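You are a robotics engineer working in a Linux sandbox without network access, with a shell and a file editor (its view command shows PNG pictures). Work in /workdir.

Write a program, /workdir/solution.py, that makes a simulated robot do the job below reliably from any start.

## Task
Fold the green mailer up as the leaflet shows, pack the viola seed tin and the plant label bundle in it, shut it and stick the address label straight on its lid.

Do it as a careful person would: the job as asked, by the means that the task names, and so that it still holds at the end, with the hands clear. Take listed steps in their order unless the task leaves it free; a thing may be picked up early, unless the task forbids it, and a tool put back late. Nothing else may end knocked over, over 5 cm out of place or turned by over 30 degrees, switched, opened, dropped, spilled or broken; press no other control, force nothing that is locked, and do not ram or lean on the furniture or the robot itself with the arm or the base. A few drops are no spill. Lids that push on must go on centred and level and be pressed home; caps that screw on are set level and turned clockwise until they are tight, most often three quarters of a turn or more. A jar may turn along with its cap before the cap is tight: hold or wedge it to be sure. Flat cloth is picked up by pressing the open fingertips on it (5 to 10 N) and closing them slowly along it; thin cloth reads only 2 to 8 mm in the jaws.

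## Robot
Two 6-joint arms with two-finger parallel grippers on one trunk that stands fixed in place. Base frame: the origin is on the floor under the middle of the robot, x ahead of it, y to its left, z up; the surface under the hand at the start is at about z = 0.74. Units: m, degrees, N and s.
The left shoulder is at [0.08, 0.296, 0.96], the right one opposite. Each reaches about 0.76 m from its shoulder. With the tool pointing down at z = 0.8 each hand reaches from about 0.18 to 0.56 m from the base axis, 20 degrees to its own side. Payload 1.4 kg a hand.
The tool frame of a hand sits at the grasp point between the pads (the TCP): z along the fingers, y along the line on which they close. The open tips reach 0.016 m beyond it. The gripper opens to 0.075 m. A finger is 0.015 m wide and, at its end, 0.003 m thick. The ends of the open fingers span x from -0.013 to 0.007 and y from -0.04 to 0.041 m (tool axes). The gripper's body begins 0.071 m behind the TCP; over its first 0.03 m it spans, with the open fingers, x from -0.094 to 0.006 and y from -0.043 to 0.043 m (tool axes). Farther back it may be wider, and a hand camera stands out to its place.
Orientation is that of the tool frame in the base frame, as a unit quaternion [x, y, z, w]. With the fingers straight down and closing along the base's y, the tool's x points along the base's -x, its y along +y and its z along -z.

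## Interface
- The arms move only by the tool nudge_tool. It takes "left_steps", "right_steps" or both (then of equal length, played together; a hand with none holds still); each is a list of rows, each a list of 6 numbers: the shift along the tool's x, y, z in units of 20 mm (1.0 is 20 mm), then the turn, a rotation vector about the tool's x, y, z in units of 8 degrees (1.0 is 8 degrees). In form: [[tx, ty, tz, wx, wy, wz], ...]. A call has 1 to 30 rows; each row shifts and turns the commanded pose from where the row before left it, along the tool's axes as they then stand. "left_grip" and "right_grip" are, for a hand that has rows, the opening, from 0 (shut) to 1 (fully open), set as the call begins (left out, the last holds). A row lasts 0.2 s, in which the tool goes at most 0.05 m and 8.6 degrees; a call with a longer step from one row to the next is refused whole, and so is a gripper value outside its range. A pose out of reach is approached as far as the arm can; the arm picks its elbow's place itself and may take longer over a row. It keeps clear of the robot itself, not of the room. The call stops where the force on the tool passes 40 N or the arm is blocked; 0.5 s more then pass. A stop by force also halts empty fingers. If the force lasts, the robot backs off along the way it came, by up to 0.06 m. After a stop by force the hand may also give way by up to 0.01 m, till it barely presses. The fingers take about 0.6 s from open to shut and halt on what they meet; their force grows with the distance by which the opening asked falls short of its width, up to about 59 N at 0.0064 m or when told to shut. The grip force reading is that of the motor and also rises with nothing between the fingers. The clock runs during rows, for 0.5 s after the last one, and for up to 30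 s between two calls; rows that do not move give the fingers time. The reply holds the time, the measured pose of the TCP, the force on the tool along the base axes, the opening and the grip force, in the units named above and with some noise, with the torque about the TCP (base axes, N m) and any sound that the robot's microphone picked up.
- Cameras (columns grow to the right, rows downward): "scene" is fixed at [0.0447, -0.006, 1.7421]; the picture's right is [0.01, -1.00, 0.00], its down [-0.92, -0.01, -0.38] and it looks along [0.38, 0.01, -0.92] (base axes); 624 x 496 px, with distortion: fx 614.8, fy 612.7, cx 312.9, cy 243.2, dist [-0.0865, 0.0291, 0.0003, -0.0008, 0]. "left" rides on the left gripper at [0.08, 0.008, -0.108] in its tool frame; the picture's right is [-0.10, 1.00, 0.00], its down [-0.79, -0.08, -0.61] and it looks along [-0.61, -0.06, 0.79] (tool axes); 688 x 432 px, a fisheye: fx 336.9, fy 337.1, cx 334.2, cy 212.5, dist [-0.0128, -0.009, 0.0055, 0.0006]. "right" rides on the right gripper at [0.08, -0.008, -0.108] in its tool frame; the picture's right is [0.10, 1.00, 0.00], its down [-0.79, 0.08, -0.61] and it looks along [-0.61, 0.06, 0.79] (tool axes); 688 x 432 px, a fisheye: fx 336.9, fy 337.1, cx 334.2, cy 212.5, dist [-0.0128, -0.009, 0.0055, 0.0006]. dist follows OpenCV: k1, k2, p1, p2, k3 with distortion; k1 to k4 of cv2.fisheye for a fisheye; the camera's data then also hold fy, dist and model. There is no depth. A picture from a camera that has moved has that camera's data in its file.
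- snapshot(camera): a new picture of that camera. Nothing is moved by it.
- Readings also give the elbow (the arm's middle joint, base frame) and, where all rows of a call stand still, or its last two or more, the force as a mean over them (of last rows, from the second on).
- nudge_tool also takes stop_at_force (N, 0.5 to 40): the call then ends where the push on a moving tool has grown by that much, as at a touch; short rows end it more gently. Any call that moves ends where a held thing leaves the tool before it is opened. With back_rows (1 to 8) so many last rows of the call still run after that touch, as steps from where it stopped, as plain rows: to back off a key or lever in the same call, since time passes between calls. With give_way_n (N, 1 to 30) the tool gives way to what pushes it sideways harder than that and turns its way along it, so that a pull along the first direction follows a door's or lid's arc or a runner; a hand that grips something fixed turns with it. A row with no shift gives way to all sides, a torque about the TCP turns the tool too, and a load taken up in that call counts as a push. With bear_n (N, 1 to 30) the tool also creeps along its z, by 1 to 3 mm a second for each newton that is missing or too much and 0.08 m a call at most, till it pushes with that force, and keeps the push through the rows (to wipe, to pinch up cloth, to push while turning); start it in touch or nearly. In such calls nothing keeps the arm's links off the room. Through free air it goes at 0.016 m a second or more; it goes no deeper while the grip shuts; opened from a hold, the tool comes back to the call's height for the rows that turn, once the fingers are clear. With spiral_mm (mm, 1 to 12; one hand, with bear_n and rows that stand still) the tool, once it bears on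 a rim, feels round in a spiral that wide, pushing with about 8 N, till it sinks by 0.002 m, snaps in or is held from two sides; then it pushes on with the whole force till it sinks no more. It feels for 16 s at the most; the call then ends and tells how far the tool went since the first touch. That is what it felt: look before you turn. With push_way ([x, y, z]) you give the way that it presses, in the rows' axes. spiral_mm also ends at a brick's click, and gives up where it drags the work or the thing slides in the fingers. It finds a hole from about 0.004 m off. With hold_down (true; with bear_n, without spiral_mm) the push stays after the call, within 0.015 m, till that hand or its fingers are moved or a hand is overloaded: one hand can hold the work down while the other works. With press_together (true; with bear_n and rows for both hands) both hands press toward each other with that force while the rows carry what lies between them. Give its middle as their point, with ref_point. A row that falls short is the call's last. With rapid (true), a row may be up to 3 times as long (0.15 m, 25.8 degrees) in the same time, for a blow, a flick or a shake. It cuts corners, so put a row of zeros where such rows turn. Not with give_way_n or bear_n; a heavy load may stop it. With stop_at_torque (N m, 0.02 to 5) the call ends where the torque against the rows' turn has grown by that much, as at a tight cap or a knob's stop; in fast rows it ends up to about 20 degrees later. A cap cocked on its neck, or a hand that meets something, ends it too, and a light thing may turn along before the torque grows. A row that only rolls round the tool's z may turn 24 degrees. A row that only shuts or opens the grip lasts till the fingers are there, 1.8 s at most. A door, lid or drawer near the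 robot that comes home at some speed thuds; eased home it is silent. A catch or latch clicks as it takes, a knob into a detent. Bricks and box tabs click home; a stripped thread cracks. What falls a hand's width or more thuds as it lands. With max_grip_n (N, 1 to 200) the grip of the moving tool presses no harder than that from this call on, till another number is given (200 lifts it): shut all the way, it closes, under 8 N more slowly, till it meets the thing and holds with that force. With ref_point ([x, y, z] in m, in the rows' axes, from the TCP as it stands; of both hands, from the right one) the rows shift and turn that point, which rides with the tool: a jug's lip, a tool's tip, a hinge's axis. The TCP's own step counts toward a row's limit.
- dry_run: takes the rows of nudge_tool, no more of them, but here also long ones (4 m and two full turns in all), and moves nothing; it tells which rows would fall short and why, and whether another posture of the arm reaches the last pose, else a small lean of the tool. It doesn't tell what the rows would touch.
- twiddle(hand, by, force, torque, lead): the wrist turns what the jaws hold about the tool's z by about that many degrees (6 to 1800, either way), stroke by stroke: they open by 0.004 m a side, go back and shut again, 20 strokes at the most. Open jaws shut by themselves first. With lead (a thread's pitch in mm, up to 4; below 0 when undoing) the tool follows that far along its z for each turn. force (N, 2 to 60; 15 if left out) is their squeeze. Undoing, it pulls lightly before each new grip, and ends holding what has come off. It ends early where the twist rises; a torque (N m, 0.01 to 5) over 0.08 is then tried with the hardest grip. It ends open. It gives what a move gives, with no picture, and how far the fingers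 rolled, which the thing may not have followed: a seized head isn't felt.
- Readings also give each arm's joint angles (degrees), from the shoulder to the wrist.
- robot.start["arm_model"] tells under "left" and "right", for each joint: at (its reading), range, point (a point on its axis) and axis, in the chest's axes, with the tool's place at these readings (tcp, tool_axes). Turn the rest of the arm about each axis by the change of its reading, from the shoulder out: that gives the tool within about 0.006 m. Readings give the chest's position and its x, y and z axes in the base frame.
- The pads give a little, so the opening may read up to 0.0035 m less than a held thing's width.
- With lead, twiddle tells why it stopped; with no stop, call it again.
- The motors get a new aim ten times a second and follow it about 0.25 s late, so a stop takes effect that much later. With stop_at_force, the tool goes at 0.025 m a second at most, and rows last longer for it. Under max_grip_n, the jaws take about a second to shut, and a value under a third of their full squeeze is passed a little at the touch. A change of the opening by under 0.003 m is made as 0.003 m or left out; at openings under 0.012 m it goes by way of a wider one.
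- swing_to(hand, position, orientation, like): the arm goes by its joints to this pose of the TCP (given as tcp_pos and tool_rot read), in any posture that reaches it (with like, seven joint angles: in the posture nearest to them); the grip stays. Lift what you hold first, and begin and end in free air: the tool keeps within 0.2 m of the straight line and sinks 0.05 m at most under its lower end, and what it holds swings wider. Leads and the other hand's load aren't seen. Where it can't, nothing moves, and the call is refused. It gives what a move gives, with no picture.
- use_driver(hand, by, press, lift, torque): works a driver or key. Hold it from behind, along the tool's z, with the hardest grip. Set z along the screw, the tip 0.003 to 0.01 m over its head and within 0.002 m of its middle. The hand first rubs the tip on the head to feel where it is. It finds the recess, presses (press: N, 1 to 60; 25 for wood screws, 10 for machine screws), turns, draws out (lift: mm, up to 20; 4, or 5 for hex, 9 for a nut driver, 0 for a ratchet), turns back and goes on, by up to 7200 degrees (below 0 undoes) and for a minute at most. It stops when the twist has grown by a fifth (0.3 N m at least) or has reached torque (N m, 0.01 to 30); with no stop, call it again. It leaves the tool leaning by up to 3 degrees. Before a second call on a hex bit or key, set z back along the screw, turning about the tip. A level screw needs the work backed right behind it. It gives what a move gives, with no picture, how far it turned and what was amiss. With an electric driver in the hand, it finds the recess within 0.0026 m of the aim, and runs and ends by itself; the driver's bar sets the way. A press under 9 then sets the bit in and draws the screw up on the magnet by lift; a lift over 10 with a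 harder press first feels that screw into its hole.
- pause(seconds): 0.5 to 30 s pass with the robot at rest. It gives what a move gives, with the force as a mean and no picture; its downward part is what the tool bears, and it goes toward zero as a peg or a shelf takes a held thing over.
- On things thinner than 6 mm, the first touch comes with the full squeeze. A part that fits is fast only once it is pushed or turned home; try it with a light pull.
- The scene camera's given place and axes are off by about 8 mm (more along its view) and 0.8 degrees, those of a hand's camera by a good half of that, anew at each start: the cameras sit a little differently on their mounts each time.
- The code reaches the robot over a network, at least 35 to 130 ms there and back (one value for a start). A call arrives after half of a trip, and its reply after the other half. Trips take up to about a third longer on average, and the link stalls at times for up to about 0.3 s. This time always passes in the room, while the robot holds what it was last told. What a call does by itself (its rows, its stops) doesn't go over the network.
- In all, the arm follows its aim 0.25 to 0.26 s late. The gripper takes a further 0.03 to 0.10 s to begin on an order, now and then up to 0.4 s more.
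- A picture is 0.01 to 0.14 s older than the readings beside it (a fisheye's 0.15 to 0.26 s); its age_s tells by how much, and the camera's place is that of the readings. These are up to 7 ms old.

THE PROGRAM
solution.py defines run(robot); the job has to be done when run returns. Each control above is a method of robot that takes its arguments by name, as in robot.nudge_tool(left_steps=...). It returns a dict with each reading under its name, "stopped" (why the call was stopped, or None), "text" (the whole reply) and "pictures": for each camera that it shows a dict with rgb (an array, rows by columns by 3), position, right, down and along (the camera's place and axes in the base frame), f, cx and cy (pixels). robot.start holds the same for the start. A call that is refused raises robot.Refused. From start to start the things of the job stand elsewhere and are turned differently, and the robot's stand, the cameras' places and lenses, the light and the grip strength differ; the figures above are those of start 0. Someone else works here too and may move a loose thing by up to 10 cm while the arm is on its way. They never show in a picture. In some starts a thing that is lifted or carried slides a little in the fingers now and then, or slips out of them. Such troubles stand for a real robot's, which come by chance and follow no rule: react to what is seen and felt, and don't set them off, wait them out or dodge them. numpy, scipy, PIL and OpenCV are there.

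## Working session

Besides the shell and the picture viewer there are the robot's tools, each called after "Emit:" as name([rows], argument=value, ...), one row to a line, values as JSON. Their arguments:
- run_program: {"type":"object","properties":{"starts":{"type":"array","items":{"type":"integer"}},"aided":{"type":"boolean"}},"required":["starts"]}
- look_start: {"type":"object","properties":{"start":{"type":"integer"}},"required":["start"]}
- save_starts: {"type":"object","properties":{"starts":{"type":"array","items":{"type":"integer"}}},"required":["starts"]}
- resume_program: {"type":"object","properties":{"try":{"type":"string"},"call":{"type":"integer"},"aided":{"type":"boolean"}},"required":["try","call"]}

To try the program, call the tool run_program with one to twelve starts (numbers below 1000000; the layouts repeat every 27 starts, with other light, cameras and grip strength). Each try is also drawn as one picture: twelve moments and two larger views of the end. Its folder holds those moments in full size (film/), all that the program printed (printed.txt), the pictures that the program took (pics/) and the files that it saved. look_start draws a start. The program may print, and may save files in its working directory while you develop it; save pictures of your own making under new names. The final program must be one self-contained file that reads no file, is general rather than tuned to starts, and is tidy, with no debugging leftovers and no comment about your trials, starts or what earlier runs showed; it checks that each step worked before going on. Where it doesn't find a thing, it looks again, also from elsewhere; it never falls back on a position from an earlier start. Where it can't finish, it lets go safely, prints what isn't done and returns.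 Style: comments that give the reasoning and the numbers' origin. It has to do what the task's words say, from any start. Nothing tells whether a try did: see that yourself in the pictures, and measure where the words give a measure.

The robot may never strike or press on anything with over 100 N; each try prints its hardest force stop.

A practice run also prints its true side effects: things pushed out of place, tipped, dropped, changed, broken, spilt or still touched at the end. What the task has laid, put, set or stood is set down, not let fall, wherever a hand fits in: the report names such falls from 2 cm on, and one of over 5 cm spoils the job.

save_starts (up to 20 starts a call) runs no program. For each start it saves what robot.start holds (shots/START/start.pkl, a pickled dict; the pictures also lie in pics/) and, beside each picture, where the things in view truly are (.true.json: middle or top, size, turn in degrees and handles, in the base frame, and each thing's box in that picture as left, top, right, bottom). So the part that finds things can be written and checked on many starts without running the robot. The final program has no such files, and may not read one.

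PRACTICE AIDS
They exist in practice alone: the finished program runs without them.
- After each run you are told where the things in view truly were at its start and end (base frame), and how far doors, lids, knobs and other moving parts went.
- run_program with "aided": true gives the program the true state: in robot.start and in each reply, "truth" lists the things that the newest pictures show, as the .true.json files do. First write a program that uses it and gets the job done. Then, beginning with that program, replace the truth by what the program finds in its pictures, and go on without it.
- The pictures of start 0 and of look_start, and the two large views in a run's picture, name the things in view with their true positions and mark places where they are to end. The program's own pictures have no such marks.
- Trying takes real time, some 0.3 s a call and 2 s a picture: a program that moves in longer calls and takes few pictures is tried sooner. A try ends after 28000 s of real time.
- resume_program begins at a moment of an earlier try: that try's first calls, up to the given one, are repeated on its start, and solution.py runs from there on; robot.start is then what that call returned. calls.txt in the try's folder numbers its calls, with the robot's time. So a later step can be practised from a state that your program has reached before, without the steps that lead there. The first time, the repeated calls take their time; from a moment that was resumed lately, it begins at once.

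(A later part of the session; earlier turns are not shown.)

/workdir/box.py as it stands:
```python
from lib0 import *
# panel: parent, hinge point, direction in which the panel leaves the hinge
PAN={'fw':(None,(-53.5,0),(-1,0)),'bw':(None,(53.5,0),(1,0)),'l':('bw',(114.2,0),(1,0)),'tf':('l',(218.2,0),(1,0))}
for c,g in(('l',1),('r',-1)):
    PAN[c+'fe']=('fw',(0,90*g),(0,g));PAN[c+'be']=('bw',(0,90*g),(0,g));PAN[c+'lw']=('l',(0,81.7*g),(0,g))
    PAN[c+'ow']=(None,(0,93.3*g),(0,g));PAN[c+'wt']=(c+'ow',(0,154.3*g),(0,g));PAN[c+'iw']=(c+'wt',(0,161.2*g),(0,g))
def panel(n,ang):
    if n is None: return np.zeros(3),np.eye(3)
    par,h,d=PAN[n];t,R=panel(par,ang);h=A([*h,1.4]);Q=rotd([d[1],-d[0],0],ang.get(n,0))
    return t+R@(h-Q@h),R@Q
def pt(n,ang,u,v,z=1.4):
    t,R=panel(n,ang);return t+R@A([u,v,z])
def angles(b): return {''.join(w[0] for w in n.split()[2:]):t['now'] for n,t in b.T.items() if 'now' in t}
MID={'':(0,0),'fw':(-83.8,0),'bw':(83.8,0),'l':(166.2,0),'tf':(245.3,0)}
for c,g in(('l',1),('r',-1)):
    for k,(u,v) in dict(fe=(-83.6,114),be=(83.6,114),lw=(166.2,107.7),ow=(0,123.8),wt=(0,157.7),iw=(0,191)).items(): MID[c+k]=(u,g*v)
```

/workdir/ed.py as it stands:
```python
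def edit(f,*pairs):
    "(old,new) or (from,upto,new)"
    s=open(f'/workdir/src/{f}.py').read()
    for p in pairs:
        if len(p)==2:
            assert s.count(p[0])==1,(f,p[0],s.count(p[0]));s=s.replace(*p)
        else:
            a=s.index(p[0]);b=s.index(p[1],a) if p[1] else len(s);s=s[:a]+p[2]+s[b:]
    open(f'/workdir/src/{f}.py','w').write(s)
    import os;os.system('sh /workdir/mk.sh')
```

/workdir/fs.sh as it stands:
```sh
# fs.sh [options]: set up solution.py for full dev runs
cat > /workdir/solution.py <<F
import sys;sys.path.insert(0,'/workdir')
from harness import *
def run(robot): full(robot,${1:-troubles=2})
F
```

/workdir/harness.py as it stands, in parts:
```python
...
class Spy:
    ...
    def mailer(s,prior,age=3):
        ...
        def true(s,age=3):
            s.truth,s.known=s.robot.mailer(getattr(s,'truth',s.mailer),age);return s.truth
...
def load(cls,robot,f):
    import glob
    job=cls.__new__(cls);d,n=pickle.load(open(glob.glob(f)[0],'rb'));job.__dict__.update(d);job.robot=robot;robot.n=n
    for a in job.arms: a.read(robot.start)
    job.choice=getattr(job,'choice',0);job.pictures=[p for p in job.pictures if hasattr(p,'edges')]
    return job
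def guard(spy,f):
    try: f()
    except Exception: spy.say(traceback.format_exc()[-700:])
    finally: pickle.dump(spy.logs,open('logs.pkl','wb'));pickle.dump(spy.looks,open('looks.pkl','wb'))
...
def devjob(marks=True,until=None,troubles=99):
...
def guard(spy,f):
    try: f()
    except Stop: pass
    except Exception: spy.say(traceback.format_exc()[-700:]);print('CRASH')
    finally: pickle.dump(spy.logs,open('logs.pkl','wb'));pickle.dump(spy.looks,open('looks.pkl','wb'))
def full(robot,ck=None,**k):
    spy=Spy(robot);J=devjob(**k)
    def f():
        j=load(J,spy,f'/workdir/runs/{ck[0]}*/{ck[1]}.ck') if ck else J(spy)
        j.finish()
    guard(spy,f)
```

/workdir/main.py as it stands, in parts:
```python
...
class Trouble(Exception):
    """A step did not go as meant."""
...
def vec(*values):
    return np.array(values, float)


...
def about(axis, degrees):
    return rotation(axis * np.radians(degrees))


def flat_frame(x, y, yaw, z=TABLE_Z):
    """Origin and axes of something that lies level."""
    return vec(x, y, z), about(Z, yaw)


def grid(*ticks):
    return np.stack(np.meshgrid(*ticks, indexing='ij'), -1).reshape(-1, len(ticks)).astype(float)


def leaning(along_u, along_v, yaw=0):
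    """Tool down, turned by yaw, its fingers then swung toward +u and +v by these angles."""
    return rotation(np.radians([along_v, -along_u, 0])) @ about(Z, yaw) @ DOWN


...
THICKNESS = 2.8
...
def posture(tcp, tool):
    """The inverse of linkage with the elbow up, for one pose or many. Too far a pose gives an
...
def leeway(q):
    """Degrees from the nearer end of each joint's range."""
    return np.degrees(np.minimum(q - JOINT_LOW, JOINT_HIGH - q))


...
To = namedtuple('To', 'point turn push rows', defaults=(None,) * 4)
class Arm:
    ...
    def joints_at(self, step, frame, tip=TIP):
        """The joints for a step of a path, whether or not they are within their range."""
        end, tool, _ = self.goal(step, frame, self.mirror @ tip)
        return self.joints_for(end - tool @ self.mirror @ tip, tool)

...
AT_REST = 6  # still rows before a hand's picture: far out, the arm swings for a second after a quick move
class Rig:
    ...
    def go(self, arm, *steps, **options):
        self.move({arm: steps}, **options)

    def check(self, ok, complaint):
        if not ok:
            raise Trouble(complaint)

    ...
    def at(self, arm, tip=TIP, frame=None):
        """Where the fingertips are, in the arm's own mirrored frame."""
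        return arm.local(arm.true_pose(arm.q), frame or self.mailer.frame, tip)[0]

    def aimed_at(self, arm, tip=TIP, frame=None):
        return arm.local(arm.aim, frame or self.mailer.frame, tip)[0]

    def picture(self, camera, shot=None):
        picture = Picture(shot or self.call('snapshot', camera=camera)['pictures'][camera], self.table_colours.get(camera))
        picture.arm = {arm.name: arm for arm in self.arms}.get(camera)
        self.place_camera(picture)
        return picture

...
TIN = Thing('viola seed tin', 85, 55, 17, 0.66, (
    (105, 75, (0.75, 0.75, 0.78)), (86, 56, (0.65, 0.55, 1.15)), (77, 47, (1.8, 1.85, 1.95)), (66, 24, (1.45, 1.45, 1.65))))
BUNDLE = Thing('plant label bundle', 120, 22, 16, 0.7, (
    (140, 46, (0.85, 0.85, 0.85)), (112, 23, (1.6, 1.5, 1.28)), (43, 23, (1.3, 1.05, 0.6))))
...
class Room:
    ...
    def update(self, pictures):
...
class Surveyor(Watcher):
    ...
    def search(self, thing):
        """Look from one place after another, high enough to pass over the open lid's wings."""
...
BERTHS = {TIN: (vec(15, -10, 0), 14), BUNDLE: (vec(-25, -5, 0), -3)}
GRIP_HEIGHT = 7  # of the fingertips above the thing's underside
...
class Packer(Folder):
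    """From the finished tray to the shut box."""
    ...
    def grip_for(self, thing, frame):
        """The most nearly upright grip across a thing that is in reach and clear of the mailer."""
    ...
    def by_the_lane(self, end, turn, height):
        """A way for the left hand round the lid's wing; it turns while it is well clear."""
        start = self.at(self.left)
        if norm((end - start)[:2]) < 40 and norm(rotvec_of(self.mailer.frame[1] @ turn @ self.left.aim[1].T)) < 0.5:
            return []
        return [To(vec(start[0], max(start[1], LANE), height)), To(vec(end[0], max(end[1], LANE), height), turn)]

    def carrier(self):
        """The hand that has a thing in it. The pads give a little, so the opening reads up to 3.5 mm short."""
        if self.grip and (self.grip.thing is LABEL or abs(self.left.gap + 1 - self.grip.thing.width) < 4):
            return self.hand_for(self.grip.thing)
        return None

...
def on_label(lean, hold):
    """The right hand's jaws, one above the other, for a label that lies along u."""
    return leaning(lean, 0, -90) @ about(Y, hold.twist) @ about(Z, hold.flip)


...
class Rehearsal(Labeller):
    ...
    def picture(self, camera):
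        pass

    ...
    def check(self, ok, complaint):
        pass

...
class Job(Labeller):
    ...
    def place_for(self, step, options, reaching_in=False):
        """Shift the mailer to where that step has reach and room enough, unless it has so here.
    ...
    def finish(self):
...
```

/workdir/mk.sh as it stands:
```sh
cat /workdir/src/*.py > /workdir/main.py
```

View /workdir/v/a.png

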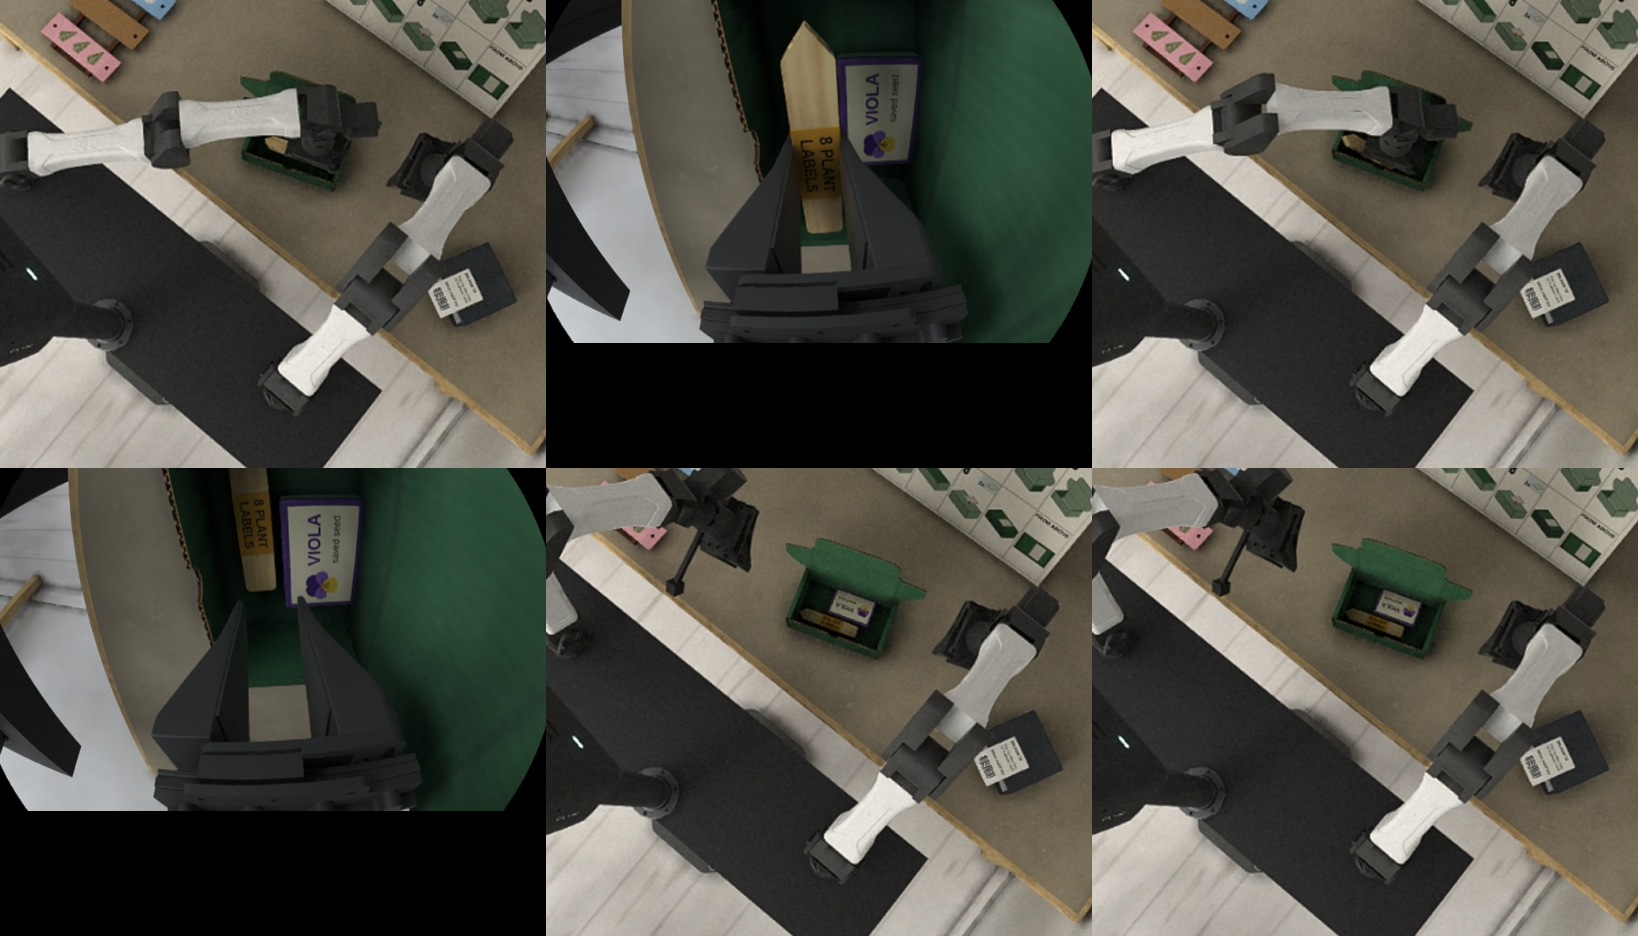

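```bash
cd /workdir; cat > solution.py <<'F'
import sys;sys.path.insert(0,'/workdir')
from harness import *
def run(robot):
    spy=Spy(robot);J=devjob(troubles=0,marks=False)
    class K(J):
        def stow(s,thing,pitch):
            arm, (berth, lean) = s.left, BERTHS[thing]
            turn = about(Y, -lean) @ leaning(0, -pitch, -90)
            seat = berth + (THICKNESS + GRIP_HEIGHT + thing.width / 2 * abs(np.sin(np.radians(lean)))) * Z
            above, beside = seat + 72 * about(Y, -lean) @ Z, vec(-10, 195, 44)
            start = s.at(arm)
            s.go(arm, To(vec(*start[:2], max(start[2], 44))), *s.by_the_lane(beside, turn, 44), To(beside, turn), stride=25)
            s.go(arm, To(beside + 41 * Z))
            print('pitch',pitch,'pose',s.mailer.pose)
            for stride in (25,12):
                s.go(arm, To(above, turn), stride=stride, still=1)
                print('aim',np.degrees(arm.aim_q),'cmd',np.degrees(posture(arm.sent[0]-arm.base,arm.sent[1])))
                for i in range(5):
                    print(spy.clock,np.degrees(arm.q),s.at(arm)-s.aimed_at(arm));s.go(arm)
                s.go(arm, To(beside + 41 * Z))
            raise Stop
    def f():
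        load(K,spy,'/workdir/runs/133_start409/s9.ck').finish()
    guard(spy,f)
F
```

```text
(no output)
```

Emit:
resume_program(try="133_start409", call=390, aided=true)

```text
start 409: the program ran to its end; ended at 789 s after 27 calls; force stops 0; side effects: sp bundle is still touched; picture: runs/138_start409/film.png
truly, at the start (base frame, m): green mailer middle [0.444, -0.137, 0.741], turned -96.0 degrees; viola seed tin middle [0.356, 0.216, 0.748], turned -117.0 degrees; green mailer inside top [0.448, -0.138, 0.743], turned -96.0 degrees; plant label bundle middle [0.564, 0.184, 0.748], turned 107.0 degrees; address label middle [0.381, -0.437, 0.815], turned -118.0 degrees; green mailer right front ear middle [0.35, -0.241, 0.741], turned to -0.0 degrees (shut 90.0, open 0.0); green mailer right outer wall middle [0.431, -0.261, 0.741], turned to -0.0 degrees (shut 90.0, open 0.0); green mailer front wall middle [0.361, -0.128, 0.741], turned to 0.0 degrees (shut 90.0, open 0.0); green mailer right wall top middle [0.427, -0.294, 0.741], turned to 0.0 degrees (shut 90.0, open 0.0); green mailer right inner wall middle [0.424, -0.327, 0.741], turned to 0.0 degrees (shut 90.0, open 0.0); green mailer left front ear middle [0.375, -0.016, 0.741], turned to -0.0 degrees (shut 90.0, open 0.0); green mailer right back ear middle [0.514, -0.259, 0.741], turned to 0.0 degrees (shut 90.0, open 0.0); label feeder middle [0.417, -0.456, 0.777], turned -118.0 degrees; green mailer back wall middle [0.528, -0.147, 0.741], turned to -0.0 degrees (shut 90.0, open 0.0); green mailer left inner wall middle [0.465, 0.053, 0.741], turned to 0.0 degrees (shut 90.0, open 0.0); green mailer left wall top middle [0.462, 0.02, 0.741], turned to 0.0 degrees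 (shut 90.0, open 0.0)
truly, at the end (base frame, m): green mailer middle [0.428, -0.043, 0.741], turned -71.0 degrees; viola seed tin middle [0.454, -0.046, 0.751], turned 108.0 degrees; green mailer inside top [0.432, -0.041, 0.743], turned -71.0 degrees; plant label bundle middle [0.406, 0.11, 0.868], turned -72.0 degrees; address label middle [0.381, -0.437, 0.815], turned -118.0 degrees; green mailer left lid wing middle [0.449, 0.075, 0.855], turned to -0.5 degrees (shut 90.0, open 0.0); green mailer left wall top middle [0.399, 0.043, 0.803], turned to 81.0 degrees (shut 90.0, open 0.0); green mailer left back ear middle [0.428, 0.052, 0.771], turned to 89.5 degrees (shut 90.0, open 0.0); green mailer left outer wall middle [0.398, 0.046, 0.772], turned to 89.6 degrees (shut 90.0, open 0.0); green mailer left inner wall middle [0.401, 0.039, 0.774], turned to 98.2 degrees (shut 90.0, open 0.0); green mailer right wall top middle [0.457, -0.128, 0.803], turned to 83.7 degrees (shut 90.0, open 0.0); green mailer right lid wing middle [0.518, -0.122, 0.855], turned to -4.6 degrees (shut 90.0, open 0.0); green mailer right outer wall middle [0.458, -0.131, 0.772], turned to 89.6 degrees (shut 90.0, open 0.0); green mailer right inner wall middle [0.456, -0.124, 0.773], turned to 95.6 degrees (shut 90.0, open 0.0); green mailer lid middle [0.483, -0.024, 0.854], turned to -2.7 degrees (shut 90.0, open 0.0); green mailer tuck flap middle [0.487, -0.023, 0.933], turned to -0.2 degrees (shut 90.0, open 0.0)
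truly, parts that move: green mailer right front ear turns from 90 (shut) to 0 (open) degrees: -0 at the start, -0 to -0 on the way, -0 at the end; green mailer right outer wall turns from 90 (shut) to 0 (open) degrees: -0 at the start, -0 to 89.6 on the way, 89.6 at the end; green mailer front wall turns from 90 (shut) to 0 (open) degrees: 0 at the start, 0 to 89.3 on the way, 89.3 at the end; green mailer right wall top turns from 90 (shut) to 0 (open) degrees: 0 at the start, 0 to 83.7 on the way, 83.7 at the end; green mailer right inner wall turns from 90 (shut) to 0 (open) degrees: 0 at the start, 0 to 95.6 on the way, 95.6 at the end; green mailer left front ear turns from 90 (shut) to 0 (open) degrees: -0 at the start, -0 to -0 on the way, -0 at the end; green mailer right back ear turns from 90 (shut) to 0 (open) degrees: 0 at the start, 0 to 89.5 on the way, 89.5 at the end; green mailer back wall turns from 90 (shut) to 0 (open) degrees: -0 at the start, -0 to 89.3 on the way, 89.3 at the end
pitch 0.0 pose [420.1 -32.5  20. ]
aim [-47.5  73.4  18.   82.7  -3.5  21. ] cmd [-47.8  74.5  17.2  83.4  -4.   20.6]
782.0 [-47.6  71.1  22.   77.4  -3.5  21. ] [  5.3 -14.    1.4]
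782.8 [-47.6  71.3  21.8  73.   -3.6  21.1] [ 13.5 -32.3  -0.1]
783.6 [-47.6  71.5  22.   71.6  -3.5  21.1] [ 15.6 -36.7  -3. ]
784.4 [-47.6  71.9  25.6  72.   -3.5  21.1] [  8.9 -21.1 -21.8]
785.1 [-47.6  71.8  28.8  71.8  -3.5  21. ] [  4.4  -9.8 -33.4]
417 While trying to pack the label bundle: a move stopped in row 11 (left hand): the arm was blocked (hand on something outside).
```

```bash
cd /workdir; cat > /tmp/t1.py <<'E'
import pickle,glob,re,numpy as np
L=pickle.load(open('/workdir/runs/138_start409/logs.pkl','rb'))
for name,k,r,n in L[-8:]:
    print(n,[l[:150] for l in r['text'].split('\n') if not re.match('(left|right)_|clock|chest',l)],r['left_tcp_pos'],r['left_force'])
s=pickle.load(open(glob.glob('/workdir/shots/*/start.pkl')[0],'rb'));print(s['arm_model']['left']['range'])
z=[]
for f in glob.glob('/workdir/runs/1[0-3]*/log.txt'):
    for l in open(f):
        if ' seated ' in l:
            m=re.search(r'L\[.*?\]\[(.*?)\]',l);z.append((int(m.group(1).split()[2]),f.split('/')[3]))
print(len(z),sorted(z)[-8:])
low=[]
for f in sorted(glob.glob('/workdir/runs/1[123]*/logs.pkl')):
    for name,k,r,n in pickle.load(open(f,'rb')):
        for a in('left','right'):
            if name=='nudge_tool' and a+'_steps' in k and r[a+'_joint angles'][3]<27: low.append((f.split('/')[3],n,a[0],round(r[a+'_joint angles'][3])))
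print(low)
E
python /tmp/t1.py
```

```text
410 ["left joints allow a turn about the tool's z of: [80.0, -160.0]"] [0.3552, 0.1278, 0.8459] [0.0, 0.6, -0.6]
411 ["left joints allow a turn about the tool's z of: [100.0, 0.0]"] [0.4126, -0.0785, 0.8478] [-3.0, 3.7, -0.4]
412 ["left joints allow a turn about the tool's z of: [100.0, 0.0]"] [0.4255, -0.0924, 0.8477] [-1.9, 3.7, 0.1]
413 ["left joints allow a turn about the tool's z of: [100.0, 0.0]"] [0.4287, -0.0958, 0.845] [-2.5, 2.7, -1.3]
414 ["left joints allow a turn about the tool's z of: [100.0, 0.0]"] [0.4181, -0.0845, 0.8249] [-9.7, 11.3, -2.7]
415 ["left joints allow a turn about the tool's z of: [100.0, 0.0]"] [0.4106, -0.0761, 0.8124] [-16.4, 18.4, -4.8]
416 ["left joints allow a turn about the tool's z of: [100.0, 0.0]"] [0.4106, -0.0762, 0.8124] [-16.9, 18.3, -5.1]
417 ["left joints allow a turn about the tool's z of: [80.0, -160.0]", 'stops so far: 1', 'stopped in row 11 (left hand): the arm was blocked (hand on something outside); the commanded pose is now the measured one'] [0.3635, 0.1217, 0.8518] [1.7, -1.3, 0.9]
[[-148.0, 173.0], [-88.0, 118.0], [0.0, 0.0], [2.0, 175.0], [-88.0, 88.0], [2.0, 178.0], [-118.0, 118.0]]
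137 [(4, '104_start11'), (4, '106_start18'), (4, '113_start8'), (4, '115_start29'), (5, '111_start8'), (10, '111_start15'), (14, '121_start324'), (21, '137_start409')]
[('111_start12', 455, 'l', 18), ('111_start12', 460, 'l', 23), ('111_start14', 411, 'l', 22), ('111_start14', 416, 'l', 23), ('111_start15', 463, 'l', 24), ('111_start15', 470, 'l', 17), ('111_start15', 472, 'l', 26), ('111_start15', 474, 'l', 26), ('111_start15', 475, 'l', 19), ('111_start17', 454, 'l', 16), ('111_start17', 456, 'l', 18), ('111_start17', 458, 'l', 15), ('111_start17', 459, 'l', 23), ('111_start24', 417, 'l', 16), ('111_start24', 419, 'l', 18), ('111_start24', 421, 'l', 18), ('111_start24', 422, 'l', 20), ('111_start7', 496, 'l', 16), ('111_start7', 498, 'l', 18), ('111_start7', 500, 'l', 19), ('111_start7', 501, 'l', 22), ('111_start8', 542, 'l', 18), ('111_start8', 547, 'l', 19), ('111_start9', 436, 'l', 27), ('111_start9', 441, 'l', 24), ('113_start8', 453, 'l', 25), ('113_start8', 457, 'l', 26), ('114_start8', 486, 'l', 20), ('114_start8', 492, 'l', 24), ('115_start28', 443, 'l', 25), ('115_start28', 446, 'l', 24), ('115_start28', 448, 'l', 26), ('115_start28', 449, 'l', 24), ('115_start31', 458, 'l', 21), ('115_start31', 464, 'l', 24), ('115_start37', 524, 'l', 17), ('115_start37', 527, 'l', 18), ('115_start37', 529, 'l', 18), ('115_start37', 530, 'l', 21), ('115_start37', 532, 'l', 19), ('115_start37', 533, 'l', 22), ('115_start38', 475, 'l', 17), ('115_start38', 478, 'l', 20), ('115_start38', 480, 'l', 18), ('115_start38', 481, 'l', 19), ('115_start43', 342, 'r', 17), ('115_start43', 343, 'r', 17), ('115_start43', 344, 'r', 17), ('115_start43', 346, 'r', 18), ('115_start43', 348, 'r', 16), ('115_start43', 349, 'r', 17), ('115_start43', 350, 'r', 21), ('115_start44', 484, 'l', 22), ('115_start44',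 490, 'l', 18), ('115_start49', 444, 'l', 20), ('115_start49', 450, 'l', 20), ('115_start52', 444, 'l', 18), ('115_start52', 450, 'l', 22), ('119_start132', 423, 'l', 24), ('119_start132', 429, 'l', 24), ('119_start139', 427, 'l', 24), ('119_start28', 447, 'l', 22), ('119_start28', 450, 'l', 20), ('119_start28', 452, 'l', 22), ('119_start28', 453, 'l', 22), ('119_start43', 508, 'l', 20), ('119_start43', 514, 'l', 18), ('121_start318', 502, 'l', 21), ('121_start318', 508, 'l', 21), ('121_start319', 434, 'l', 23), ('121_start319', 440, 'l', 24), ('121_start321', 455, 'l', 18), ('121_start321', 458, 'l', 18), ('121_start321', 460, 'l', 17), ('121_start321', 461, 'l', 16), ('121_start322', 443, 'l', 24), ('121_start322', 448, 'l', 27), ('121_start322', 449, 'l', 21), ('121_start323', 461, 'l', 21), ('121_start325', 449, 'l', 18), ('121_start325', 451, 'l', 21), ('121_start325', 452, 'l', 23), ('133_start410', 426, 'l', 21), ('133_start410', 429, 'l', 19), ('133_start410', 431, 'l', 17), ('133_start410', 432, 'l', 26), ('133_start412', 495, 'l', 18), ('133_start413', 456, 'l', 16), ('133_start413', 459, 'l', 17), ('133_start413', 461, 'l', 17), ('133_start413', 462, 'l', 18), ('133_start414', 434, 'l', 23), ('133_start414', 440, 'l', 20), ('133_start416', 378, 'l', 26), ('133_start416', 381, 'l', 26), ('133_start416', 383, 'l', 26), ('133_start416', 384, 'l', 27), ('133_start416', 385, 'l', 26), ('133_start416', 388, 'l', 19), ('135_start409', 392, 'l', 24), ('137_start409', 415, 'l', 18), ('137_start409', 421, 'l', 19), ('138_start409', 411, 'l', 22), ('138_start409', 412, 'l', 22), ('138_start409', 413, 'l', 22), ('138_start409', 414, 'l', 26)]
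```

```bash
cd /workdir; python - <<'E'
from ed import edit
edit('8_pack',
('''        """The most nearly upright grip across a thing that is in reach and clear of the mailer."""
''','''        """A grip across a thing that is in reach and clear of the mailer."""
'''),
('''        for pitch, roll, flip in grid((0, 10, 20, 35), (0, -12, 12, -24, 24), (0, 180)):
''','''        for pitch, roll, flip in grid(list(PITCH_COSTS), (0, -12, 12, -24, 24), (0, 180)):
'''),
("cost = pitch + 1.2","cost = PITCH_COSTS[pitch] + 1.2"),
('''GRIP_HEIGHT = 7 ''','''# The hand's lean along the thing. Quite upright, it could only just reach over the tray.
PITCH_COSTS = {10: 0, 20: 10, 35: 25, 0: 25}
GRIP_HEIGHT = 7 '''),
("[self.picture(arm.name)], above - GRIP_HEIGHT * Z, 40,","[self.picture(arm.name)], self.at(arm) - GRIP_HEIGHT * Z, 40,"),
('''        self.check(self.carrier(), f'the {thing.name} slipped from the jaws')
        self.go(arm, gap=thing.width + 5.5, still=3)
''','''        self.check(self.carrier(), f'the {thing.name} slipped from the jaws')
        self.check(self.at(arm)[2] < seat[2] + 12, f'the {thing.name} did not go down into the tray')
        self.go(arm, gap=thing.width + 5.5, still=3)
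'''),
("self.go(arm, To(above, turn), stride=25, still=1)","self.go(arm, To(above, turn), stride=25, still=AT_REST // 2)"))
E
cat > /tmp/t2.py <<'E'
import sys; sys.path.insert(0,'/workdir')
import pickle,json,glob,numpy as np,collections
import main
from main import *
d,n=pickle.load(open('/workdir/runs/133_start412/s9.ck','rb'))
j=Job.__new__(Job);j.__dict__.update(d)
j.room.clearance=lambda p,c=0: np.full(p.shape[:-1],500.)
C=collections.Counter();seen=set()
for st in range(100,127):
  for f in glob.glob(f'/workdir/shots/{st}/pics/*scene.true.json'):
    T=json.load(open(f));T=T if isinstance(T,list) else T.get('things',T.get('truth'))
    for t in T:
        for th in (TIN,BUNDLE):
            if t['name']==th.name:
                c=np.array(t['centre'])*1000;fr=flat_frame(c[0],c[1],(t['yaw']+(0 if t['size'][0]>t['size'][1] else 90)+90)%180-90)
                g=j.grip_for(th,fr);q=j.left.joints_at(To(7*Z,g.turn),fr);q2=j.left.joints_at(To(7*Z-90*g.turn[:,2],g.turn),fr)
                C[g.pitch]+=1
                if g.pitch!=10 or abs(g.turn[2,1])>0.1 or np.degrees(q2[2])<45 or leeway(q).min()<12: print(st,th.name[:5],c[:2].round(),g.pitch,round(np.degrees(np.arcsin(g.turn[2,1]))),np.degrees(q).round(),np.degrees(q2[2]).round())
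print(C)
E
python /tmp/t2.py
```

```text
101 plant [569. 198.] 20.0 0 [-11.  58.  69.  35.   3.  -8.] 75.0
102 viola [247. 427.] 10.0 -12 [ 32.  25. 131.  38. -10.  91.] 119.0
106 plant [269. 278.] 0.0 0 [ -9.  19. 139.  23.  -1.  24.] 131.0
109 plant [423. 219.] 20.0 0 [ -8.  35. 111.  27. -19.  66.] 108.0
111 viola [291. 385.] 0.0 0 [ 17.  25. 130.  27.  -0.  27.] 123.0
112 plant [564. 184.] 20.0 0 [-10.  64.  56.  52. -18.  62.] 54.0
114 plant [597. 278.] 20.0 0 [ -3.  64.  56.  43.   9. -25.] 63.0
118 plant [592. 329.] 20.0 0 [ 4. 62. 62. 38. -2.  4.] 69.0
119 plant [567. 110.] 10.0 12 [-20.  63.  60.  49. -12. 101.] 59.0
121 plant [606. 406.] 10.0 -12 [ 15.  70.  46.  50.   1. -56.] 52.0
126 plant [573. 272.] 10.0 -12 [ -1.  56.  74.  40.  10. -89.] 74.0
Counter({np.float64(10.0): 47, np.float64(20.0): 5, np.float64(0.0): 2})
```

```bash
cd /workdir; python - <<'E'
from ed import edit
edit('3_arm',
('''JOINT_LOW = np.radians([-146, -86, 18, -86.5, -86.5, -116.5])
''','''# The elbow is kept 14 degrees from straight: that costs 4 mm of reach, and beyond it the arm swings and wanders.
JOINT_LOW = np.radians([-146, -86, 28, -86.5, -86.5, -116.5])
'''))
edit('A_job',("JOINT_LOW + np.radians([5, 5, 25, 5, 5, 0])","JOINT_LOW + np.radians([5, 5, 15, 5, 5, 0])"))
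edit('8_pack',
('''            cost += 1.5 * max(0, 50 - np.degrees(q[2]))  # a nearly straight arm swings
''',''),
('''                self.place_for(Packer.stow, {(thing, 10): 0}, reaching_in=True)
''','''                pitch = min(10, self.grip_for(thing, self.room.places[thing]).pitch)
                self.place_for(Packer.stow, {(thing, pitch): 0}, reaching_in=True)
'''))
E
python /tmp/t2.py | tail -14; sh fs.sh troubles=4; grep -n "JOINT_LOW\|leeway" src/*.py | cut -c1-170
```

```text
101 plant [569. 198.] 20.0 0 [-11.  58.  69.  35.   3.  -8.] 75.0
102 viola [247. 427.] 10.0 -12 [ 32.  25. 131.  38. -10.  91.] 119.0
106 plant [269. 278.] 0.0 0 [ -9.  19. 139.  23.  -1.  24.] 131.0
109 plant [423. 219.] 20.0 0 [ -8.  35. 111.  27. -19.  66.] 108.0
111 viola [291. 385.] 0.0 0 [ 17.  25. 130.  27.  -0.  27.] 123.0
112 plant [564. 184.] 10.0 0 [-13.  72.  40.  64.  -9.  60.] 30.0
114 plant [597. 278.] 20.0 0 [ -3.  64.  56.  43.   9. -25.] 63.0
118 plant [592. 329.] 20.0 0 [ 4. 62. 62. 38. -2.  4.] 69.0
119 plant [567. 110.] 10.0 12 [-20.  63.  60.  49. -12. 101.] 59.0
121 plant [606. 406.] 10.0 -12 [ 15.  70.  46.  50.   1. -56.] 52.0
126 plant [573. 272.] 10.0 -12 [ -1.  56.  74.  40.  10. -89.] 74.0
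Counter({np.float64(10.0): 48, np.float64(20.0): 4, np.float64(0.0): 2})
src/3_arm.py:9:JOINT_LOW = np.radians([-146, -86, 28, -86.5, -86.5, -116.5])
src/3_arm.py:59:def leeway(q):
src/3_arm.py:61:    return np.degrees(np.minimum(q - JOINT_LOW, JOINT_HIGH - q))
src/3_arm.py:177:        if leeway(q).min() > 0 and not crowding(q):
src/3_arm.py:179:        best = least_squares(misses, np.clip(q, JOINT_LOW + 0.01, JOINT_HIGH - 0.01), bounds=(JOINT_LOW, JOINT_HIGH),
src/3_arm.py:193:                                      JOINT_LOW - 0.015, JOINT_HIGH + 0.015))
src/4_rig.py:197:            if tool[2, 2] > -0.6 or leeway(q).min() < 11.5:
src/8_pack.py:37:            spare = min(leeway(q).min(), leeway(arm.joints_at(To(-85 * turn[:, 2], turn), frame)).min() + 8)
src/9_label.py:34:        return hold.cost + max(0, 10 - leeway(np.array(postures)).min()) + max(0, 10 - room) + max(0, out - 555) / 3
src/A_job.py:8:EASY_LOW, EASY_HIGH = JOINT_LOW + np.radians([5, 5, 15, 5, 5, 0]), JOINT_HIGH - np.radians([5, 5, 3, 5, 5, 0])
```

```bash
cd /workdir; cat > solution.py <<'F'
import sys;sys.path.insert(0,'/workdir')
from harness import *
def run(robot):
    spy=Spy(robot);J=devjob(troubles=20)
    class K(J):
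        def stow(s,thing,pitch):
            arm=s.left;start=s.at(arm)
            s.go(arm,To(vec(*start[:2],max(start[2],60))))
            raise Trouble('forced')
    def f():
        load(K,spy,'/workdir/runs/133_start410/s8.ck').finish()
    guard(spy,f)
F
```

```text
(no output)
```

Emit:
resume_program(try="133_start410", call=375, aided=true)

```text
start 410: the program ran to its end; ended at 858 s after 93 calls; force stops 0; side effects: none; picture: runs/139_start410/film.png
truly, at the start (base frame, m): green mailer middle [0.411, 0.044, 0.741], turned -111.0 degrees; viola seed tin middle [0.37, 0.423, 0.748], turned -71.0 degrees; green mailer inside top [0.415, 0.043, 0.743], turned -111.0 degrees; plant label bundle middle [0.398, 0.319, 0.748], turned -26.0 degrees; address label middle [0.598, -0.278, 0.815], turned -110.0 degrees; green mailer right front ear middle [0.293, -0.031, 0.741], turned to -0.0 degrees (shut 90.0, open 0.0); green mailer right outer wall middle [0.366, -0.071, 0.741], turned to -0.0 degrees (shut 90.0, open 0.0); green mailer right wall top middle [0.353, -0.103, 0.741], turned to 0.0 degrees (shut 90.0, open 0.0); green mailer right inner wall middle [0.341, -0.134, 0.741], turned to 0.0 degrees (shut 90.0, open 0.0); green mailer left front ear middle [0.376, 0.18, 0.741], turned to -0.0 degrees (shut 90.0, open 0.0); green mailer front wall middle [0.333, 0.075, 0.741], turned to 0.0 degrees (shut 90.0, open 0.0); green mailer left inner wall middle [0.481, 0.222, 0.741], turned to 0.0 degrees (shut 90.0, open 0.0); green mailer left wall top middle [0.469, 0.191, 0.741], turned to 0.0 degrees (shut 90.0, open 0.0); green mailer left outer wall middle [0.456, 0.159, 0.741], turned to -0.0 degrees (shut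 90.0, open 0.0); green mailer right back ear middle [0.446, -0.092, 0.741], turned to 0.0 degrees (shut 90.0, open 0.0); green mailer back wall middle [0.489, 0.013, 0.741], turned to -0.0 degrees (shut 90.0, open 0.0)
truly, at the end (base frame, m): green mailer middle [0.419, -0.027, 0.741], turned -93.0 degrees; viola seed tin middle [0.369, 0.424, 0.748], turned -71.0 degrees; green mailer inside top [0.423, -0.027, 0.743], turned -93.0 degrees; plant label bundle middle [0.398, 0.319, 0.748], turned -26.0 degrees; address label middle [0.598, -0.278, 0.815], turned -110.0 degrees; green mailer right wall top middle [0.414, -0.117, 0.803], turned to 80.2 degrees (shut 90.0, open 0.0); green mailer right lid wing middle [0.47, -0.135, 0.855], turned to -0.4 degrees (shut 90.0, open 0.0); green mailer right outer wall middle [0.414, -0.12, 0.772], turned to 89.6 degrees (shut 90.0, open 0.0); pink blotter middle [0.323, 0.585, 0.751], turned -91.0 degrees; green mailer right inner wall middle [0.414, -0.113, 0.774], turned to 99.0 degrees (shut 90.0, open 0.0); cover card middle [0.408, 0.585, 0.751], turned -89.0 degrees; green mailer left wall top middle [0.424, 0.063, 0.803], turned to 83.0 degrees (shut 90.0, open 0.0); green mailer left lid wing middle [0.483, 0.074, 0.855], turned to -4.5 degrees (shut 90.0, open 0.0); green mailer left outer wall middle [0.425, 0.066, 0.772], turned to 89.6 degrees (shut 90.0, open 0.0); green mailer front wall middle [0.365, -0.024, 0.772], turned to 89.1 degrees (shut 90.0, open 0.0); green mailer left inner wall middle [0.424, 0.059, 0.773], turned to 96.2 degrees (shut 90.0, open 0.0)
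truly, parts that move: green mailer right front ear turns from 90 (shut) to 0 (open) degrees: -0 at the start, -30.3 to 146.2 on the way, 89.5 at the end; green mailer right outer wall turns from 90 (shut) to 0 (open) degrees: -0 at the start, -0.2 to 90.4 on the way, 89.6 at the end; green mailer right wall top turns from 90 (shut) to 0 (open) degrees: 0 at the start, 0 to 98.7 on the way, 80.2 at the end; green mailer right inner wall turns from 90 (shut) to 0 (open) degrees: 0 at the start, -0.1 to 110.3 on the way, 99 at the end; green mailer left front ear turns from 90 (shut) to 0 (open) degrees: -0 at the start, -33.2 to 162.8 on the way, 89.5 at the end; green mailer front wall turns from 90 (shut) to 0 (open) degrees: 0 at the start, 0 to 147.5 on the way, 89.1 at the end; green mailer left inner wall turns from 90 (shut) to 0 (open) degrees: 0 at the start, -0.1 to 111.2 on the way, 96.2 at the end; green mailer left wall top turns from 90 (shut) to 0 (open) degrees: 0 at the start, -0.6 to 89.2 on the way, 83 at the end
384 While trying to pack the seed tin: forced.
403 While trying to pack the seed tin: forced.
421 While trying to pack the seed tin: forced.
439 While trying to pack the seed tin: forced.
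457 While trying to pack the seed tin: forced.
Giving up: 5 tries to pack the seed tin failed. Not done: pack the seed tin, pack the label bundle, fold the tuck flap, fold the left wing, fold the right wing, shut the lid, stick on the label
```

```bash
cd /workdir; cat > solution.py <<'F'
import sys;sys.path.insert(0,'/workdir')
from harness import *
def run(robot):
    spy=Spy(robot);J=devjob(troubles=20)
    class K(J):
        def lay(s,hold):
            s.go(s.right, To(vec(0, 150, 175), on_label(50, hold)), stride=25)
            raise Trouble('forced')
    def f():
        load(K,spy,'/workdir/runs/133_start410/s14.ck').finish()
    guard(spy,f)
F
```

```text
(no output)
```

Emit:
resume_program(try="133_start410", call=571, aided=true)

```text
start 410: the program ran to its end; ended at 1254 s after 103 calls; force stops 0; side effects: none; picture: runs/140_start410/film.png
truly, at the start (base frame, m): green mailer middle [0.411, 0.044, 0.741], turned -111.0 degrees; viola seed tin middle [0.37, 0.423, 0.748], turned -71.0 degrees; green mailer inside top [0.415, 0.043, 0.743], turned -111.0 degrees; plant label bundle middle [0.398, 0.319, 0.748], turned -26.0 degrees; address label middle [0.598, -0.278, 0.815], turned -110.0 degrees; green mailer right front ear middle [0.293, -0.031, 0.741], turned to -0.0 degrees (shut 90.0, open 0.0); green mailer right outer wall middle [0.366, -0.071, 0.741], turned to -0.0 degrees (shut 90.0, open 0.0); green mailer right wall top middle [0.353, -0.103, 0.741], turned to 0.0 degrees (shut 90.0, open 0.0); green mailer right inner wall middle [0.341, -0.134, 0.741], turned to 0.0 degrees (shut 90.0, open 0.0); green mailer left front ear middle [0.376, 0.18, 0.741], turned to -0.0 degrees (shut 90.0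, open 0.0); green mailer front wall middle [0.333, 0.075, 0.741], turned to 0.0 degrees (shut 90.0, open 0.0); green mailer left inner wall middle [0.481, 0.222, 0.741], turned to 0.0 degrees (shut 90.0, open 0.0); green mailer left wall top middle [0.469, 0.191, 0.741], turned to 0.0 degrees (shut 90.0, open 0.0); green mailer left outer wall middle [0.456, 0.159, 0.741], turned to -0.0 degrees (shut 90.0, open 0.0); green mailer right back ear middle [0.446, -0.092, 0.741], turned to 0.0 degrees (shut 90.0, open 0.0); green mailer back wall middle [0.489, 0.013, 0.741], turned to -0.0 degrees (shut 90.0, open 0.0)
truly, at the end (base frame, m): address label middle [0.597, -0.277, 0.815], turned -109.0 degrees; pink blotter middle [0.323, 0.585, 0.751], turned -91.0 degrees; green mailer right wall top middle [0.4, -0.083, 0.802], turned to 92.3 degrees (shut 90.0, open 0.0); green mailer left wall top middle [0.414, 0.097, 0.803], turned to 80.3 degrees (shut 90.0, open 0.0); green mailer right outer wall middle [0.399, -0.087, 0.772], turned to 89.6 degrees (shut 90.0, open 0.0); green mailer left outer wall middle [0.414, 0.1, 0.772], turned to 89.6 degrees (shut 90.0, open 0.0); green mailer right inner wall middle [0.4, -0.079, 0.772], turned to 87.0 degrees (shut 90.0, open 0.0); green mailer left inner wall middle [0.413, 0.093, 0.774], turned to 98.9 degrees (shut 90.0, open 0.0); green mailer left lid wing middle [0.414, 0.089, 0.778], turned to 89.0 degrees (shut 90.0, open 0.0); green mailer right lid wing middle [0.402, -0.073, 0.778], turned to 94.6 degrees (shut 90.0, open 0.0); cover card middle [0.408, 0.585, 0.751], turned -89.0 degrees; batten rest middle [0.456, 0.585, 0.744], turned -90.0 degrees; green mailer front wall middle [0.353, 0.011, 0.772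], turned to 89.3 degrees (shut 90.0, open 0.0); blue blotter middle [0.493, 0.585, 0.751], turned -89.0 degrees; green mailer lid middle [0.407, 0.007, 0.8], turned to 91.5 degrees (shut 90.0, open 0.0); label feeder middle [0.636, -0.292, 0.777], turned -110.0 degrees
truly, parts that move: green mailer right front ear turns from 90 (shut) to 0 (open) degrees: -0 at the start, -0 to -0 on the way, -0 at the end; green mailer right outer wall turns from 90 (shut) to 0 (open) degrees: -0 at the start, -0 to 90.4 on the way, 89.6 at the end; green mailer right wall top turns from 90 (shut) to 0 (open) degrees: 0 at the start, 0 to 94.9 on the way, 92.3 at the end; green mailer right inner wall turns from 90 (shut) to 0 (open) degrees: 0 at the start, 0 to 99.7 on the way, 87 at the end; green mailer left front ear turns from 90 (shut) to 0 (open) degrees: -0 at the start, -0 to -0 on the way, -0 at the end; green mailer front wall turns from 90 (shut) to 0 (open) degrees: 0 at the start, 0 to 89.5 on the way, 89.3 at the end; green mailer left inner wall turns from 90 (shut) to 0 (open) degrees: 0 at the start, 0 to 99.3 on the way, 98.9 at the end; green mailer left wall top turns from 90 (shut) to 0 (open) degrees: 0 at the start, 0 to 83.1 on the way, 80.3 at the end
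588 While trying to stick on the label: forced.
607 While trying to stick on the label: forced.
625 While trying to stick on the label: forced.
644 While trying to stick on the label: forced.
662 While trying to stick on the label: forced.
Giving up: 5 tries to stick on the label failed. Not done: stick on the label
```

```bash
cd /workdir; sh fs.sh troubles=4; cp -r src old/src_1710
```

```text
(no output)
```

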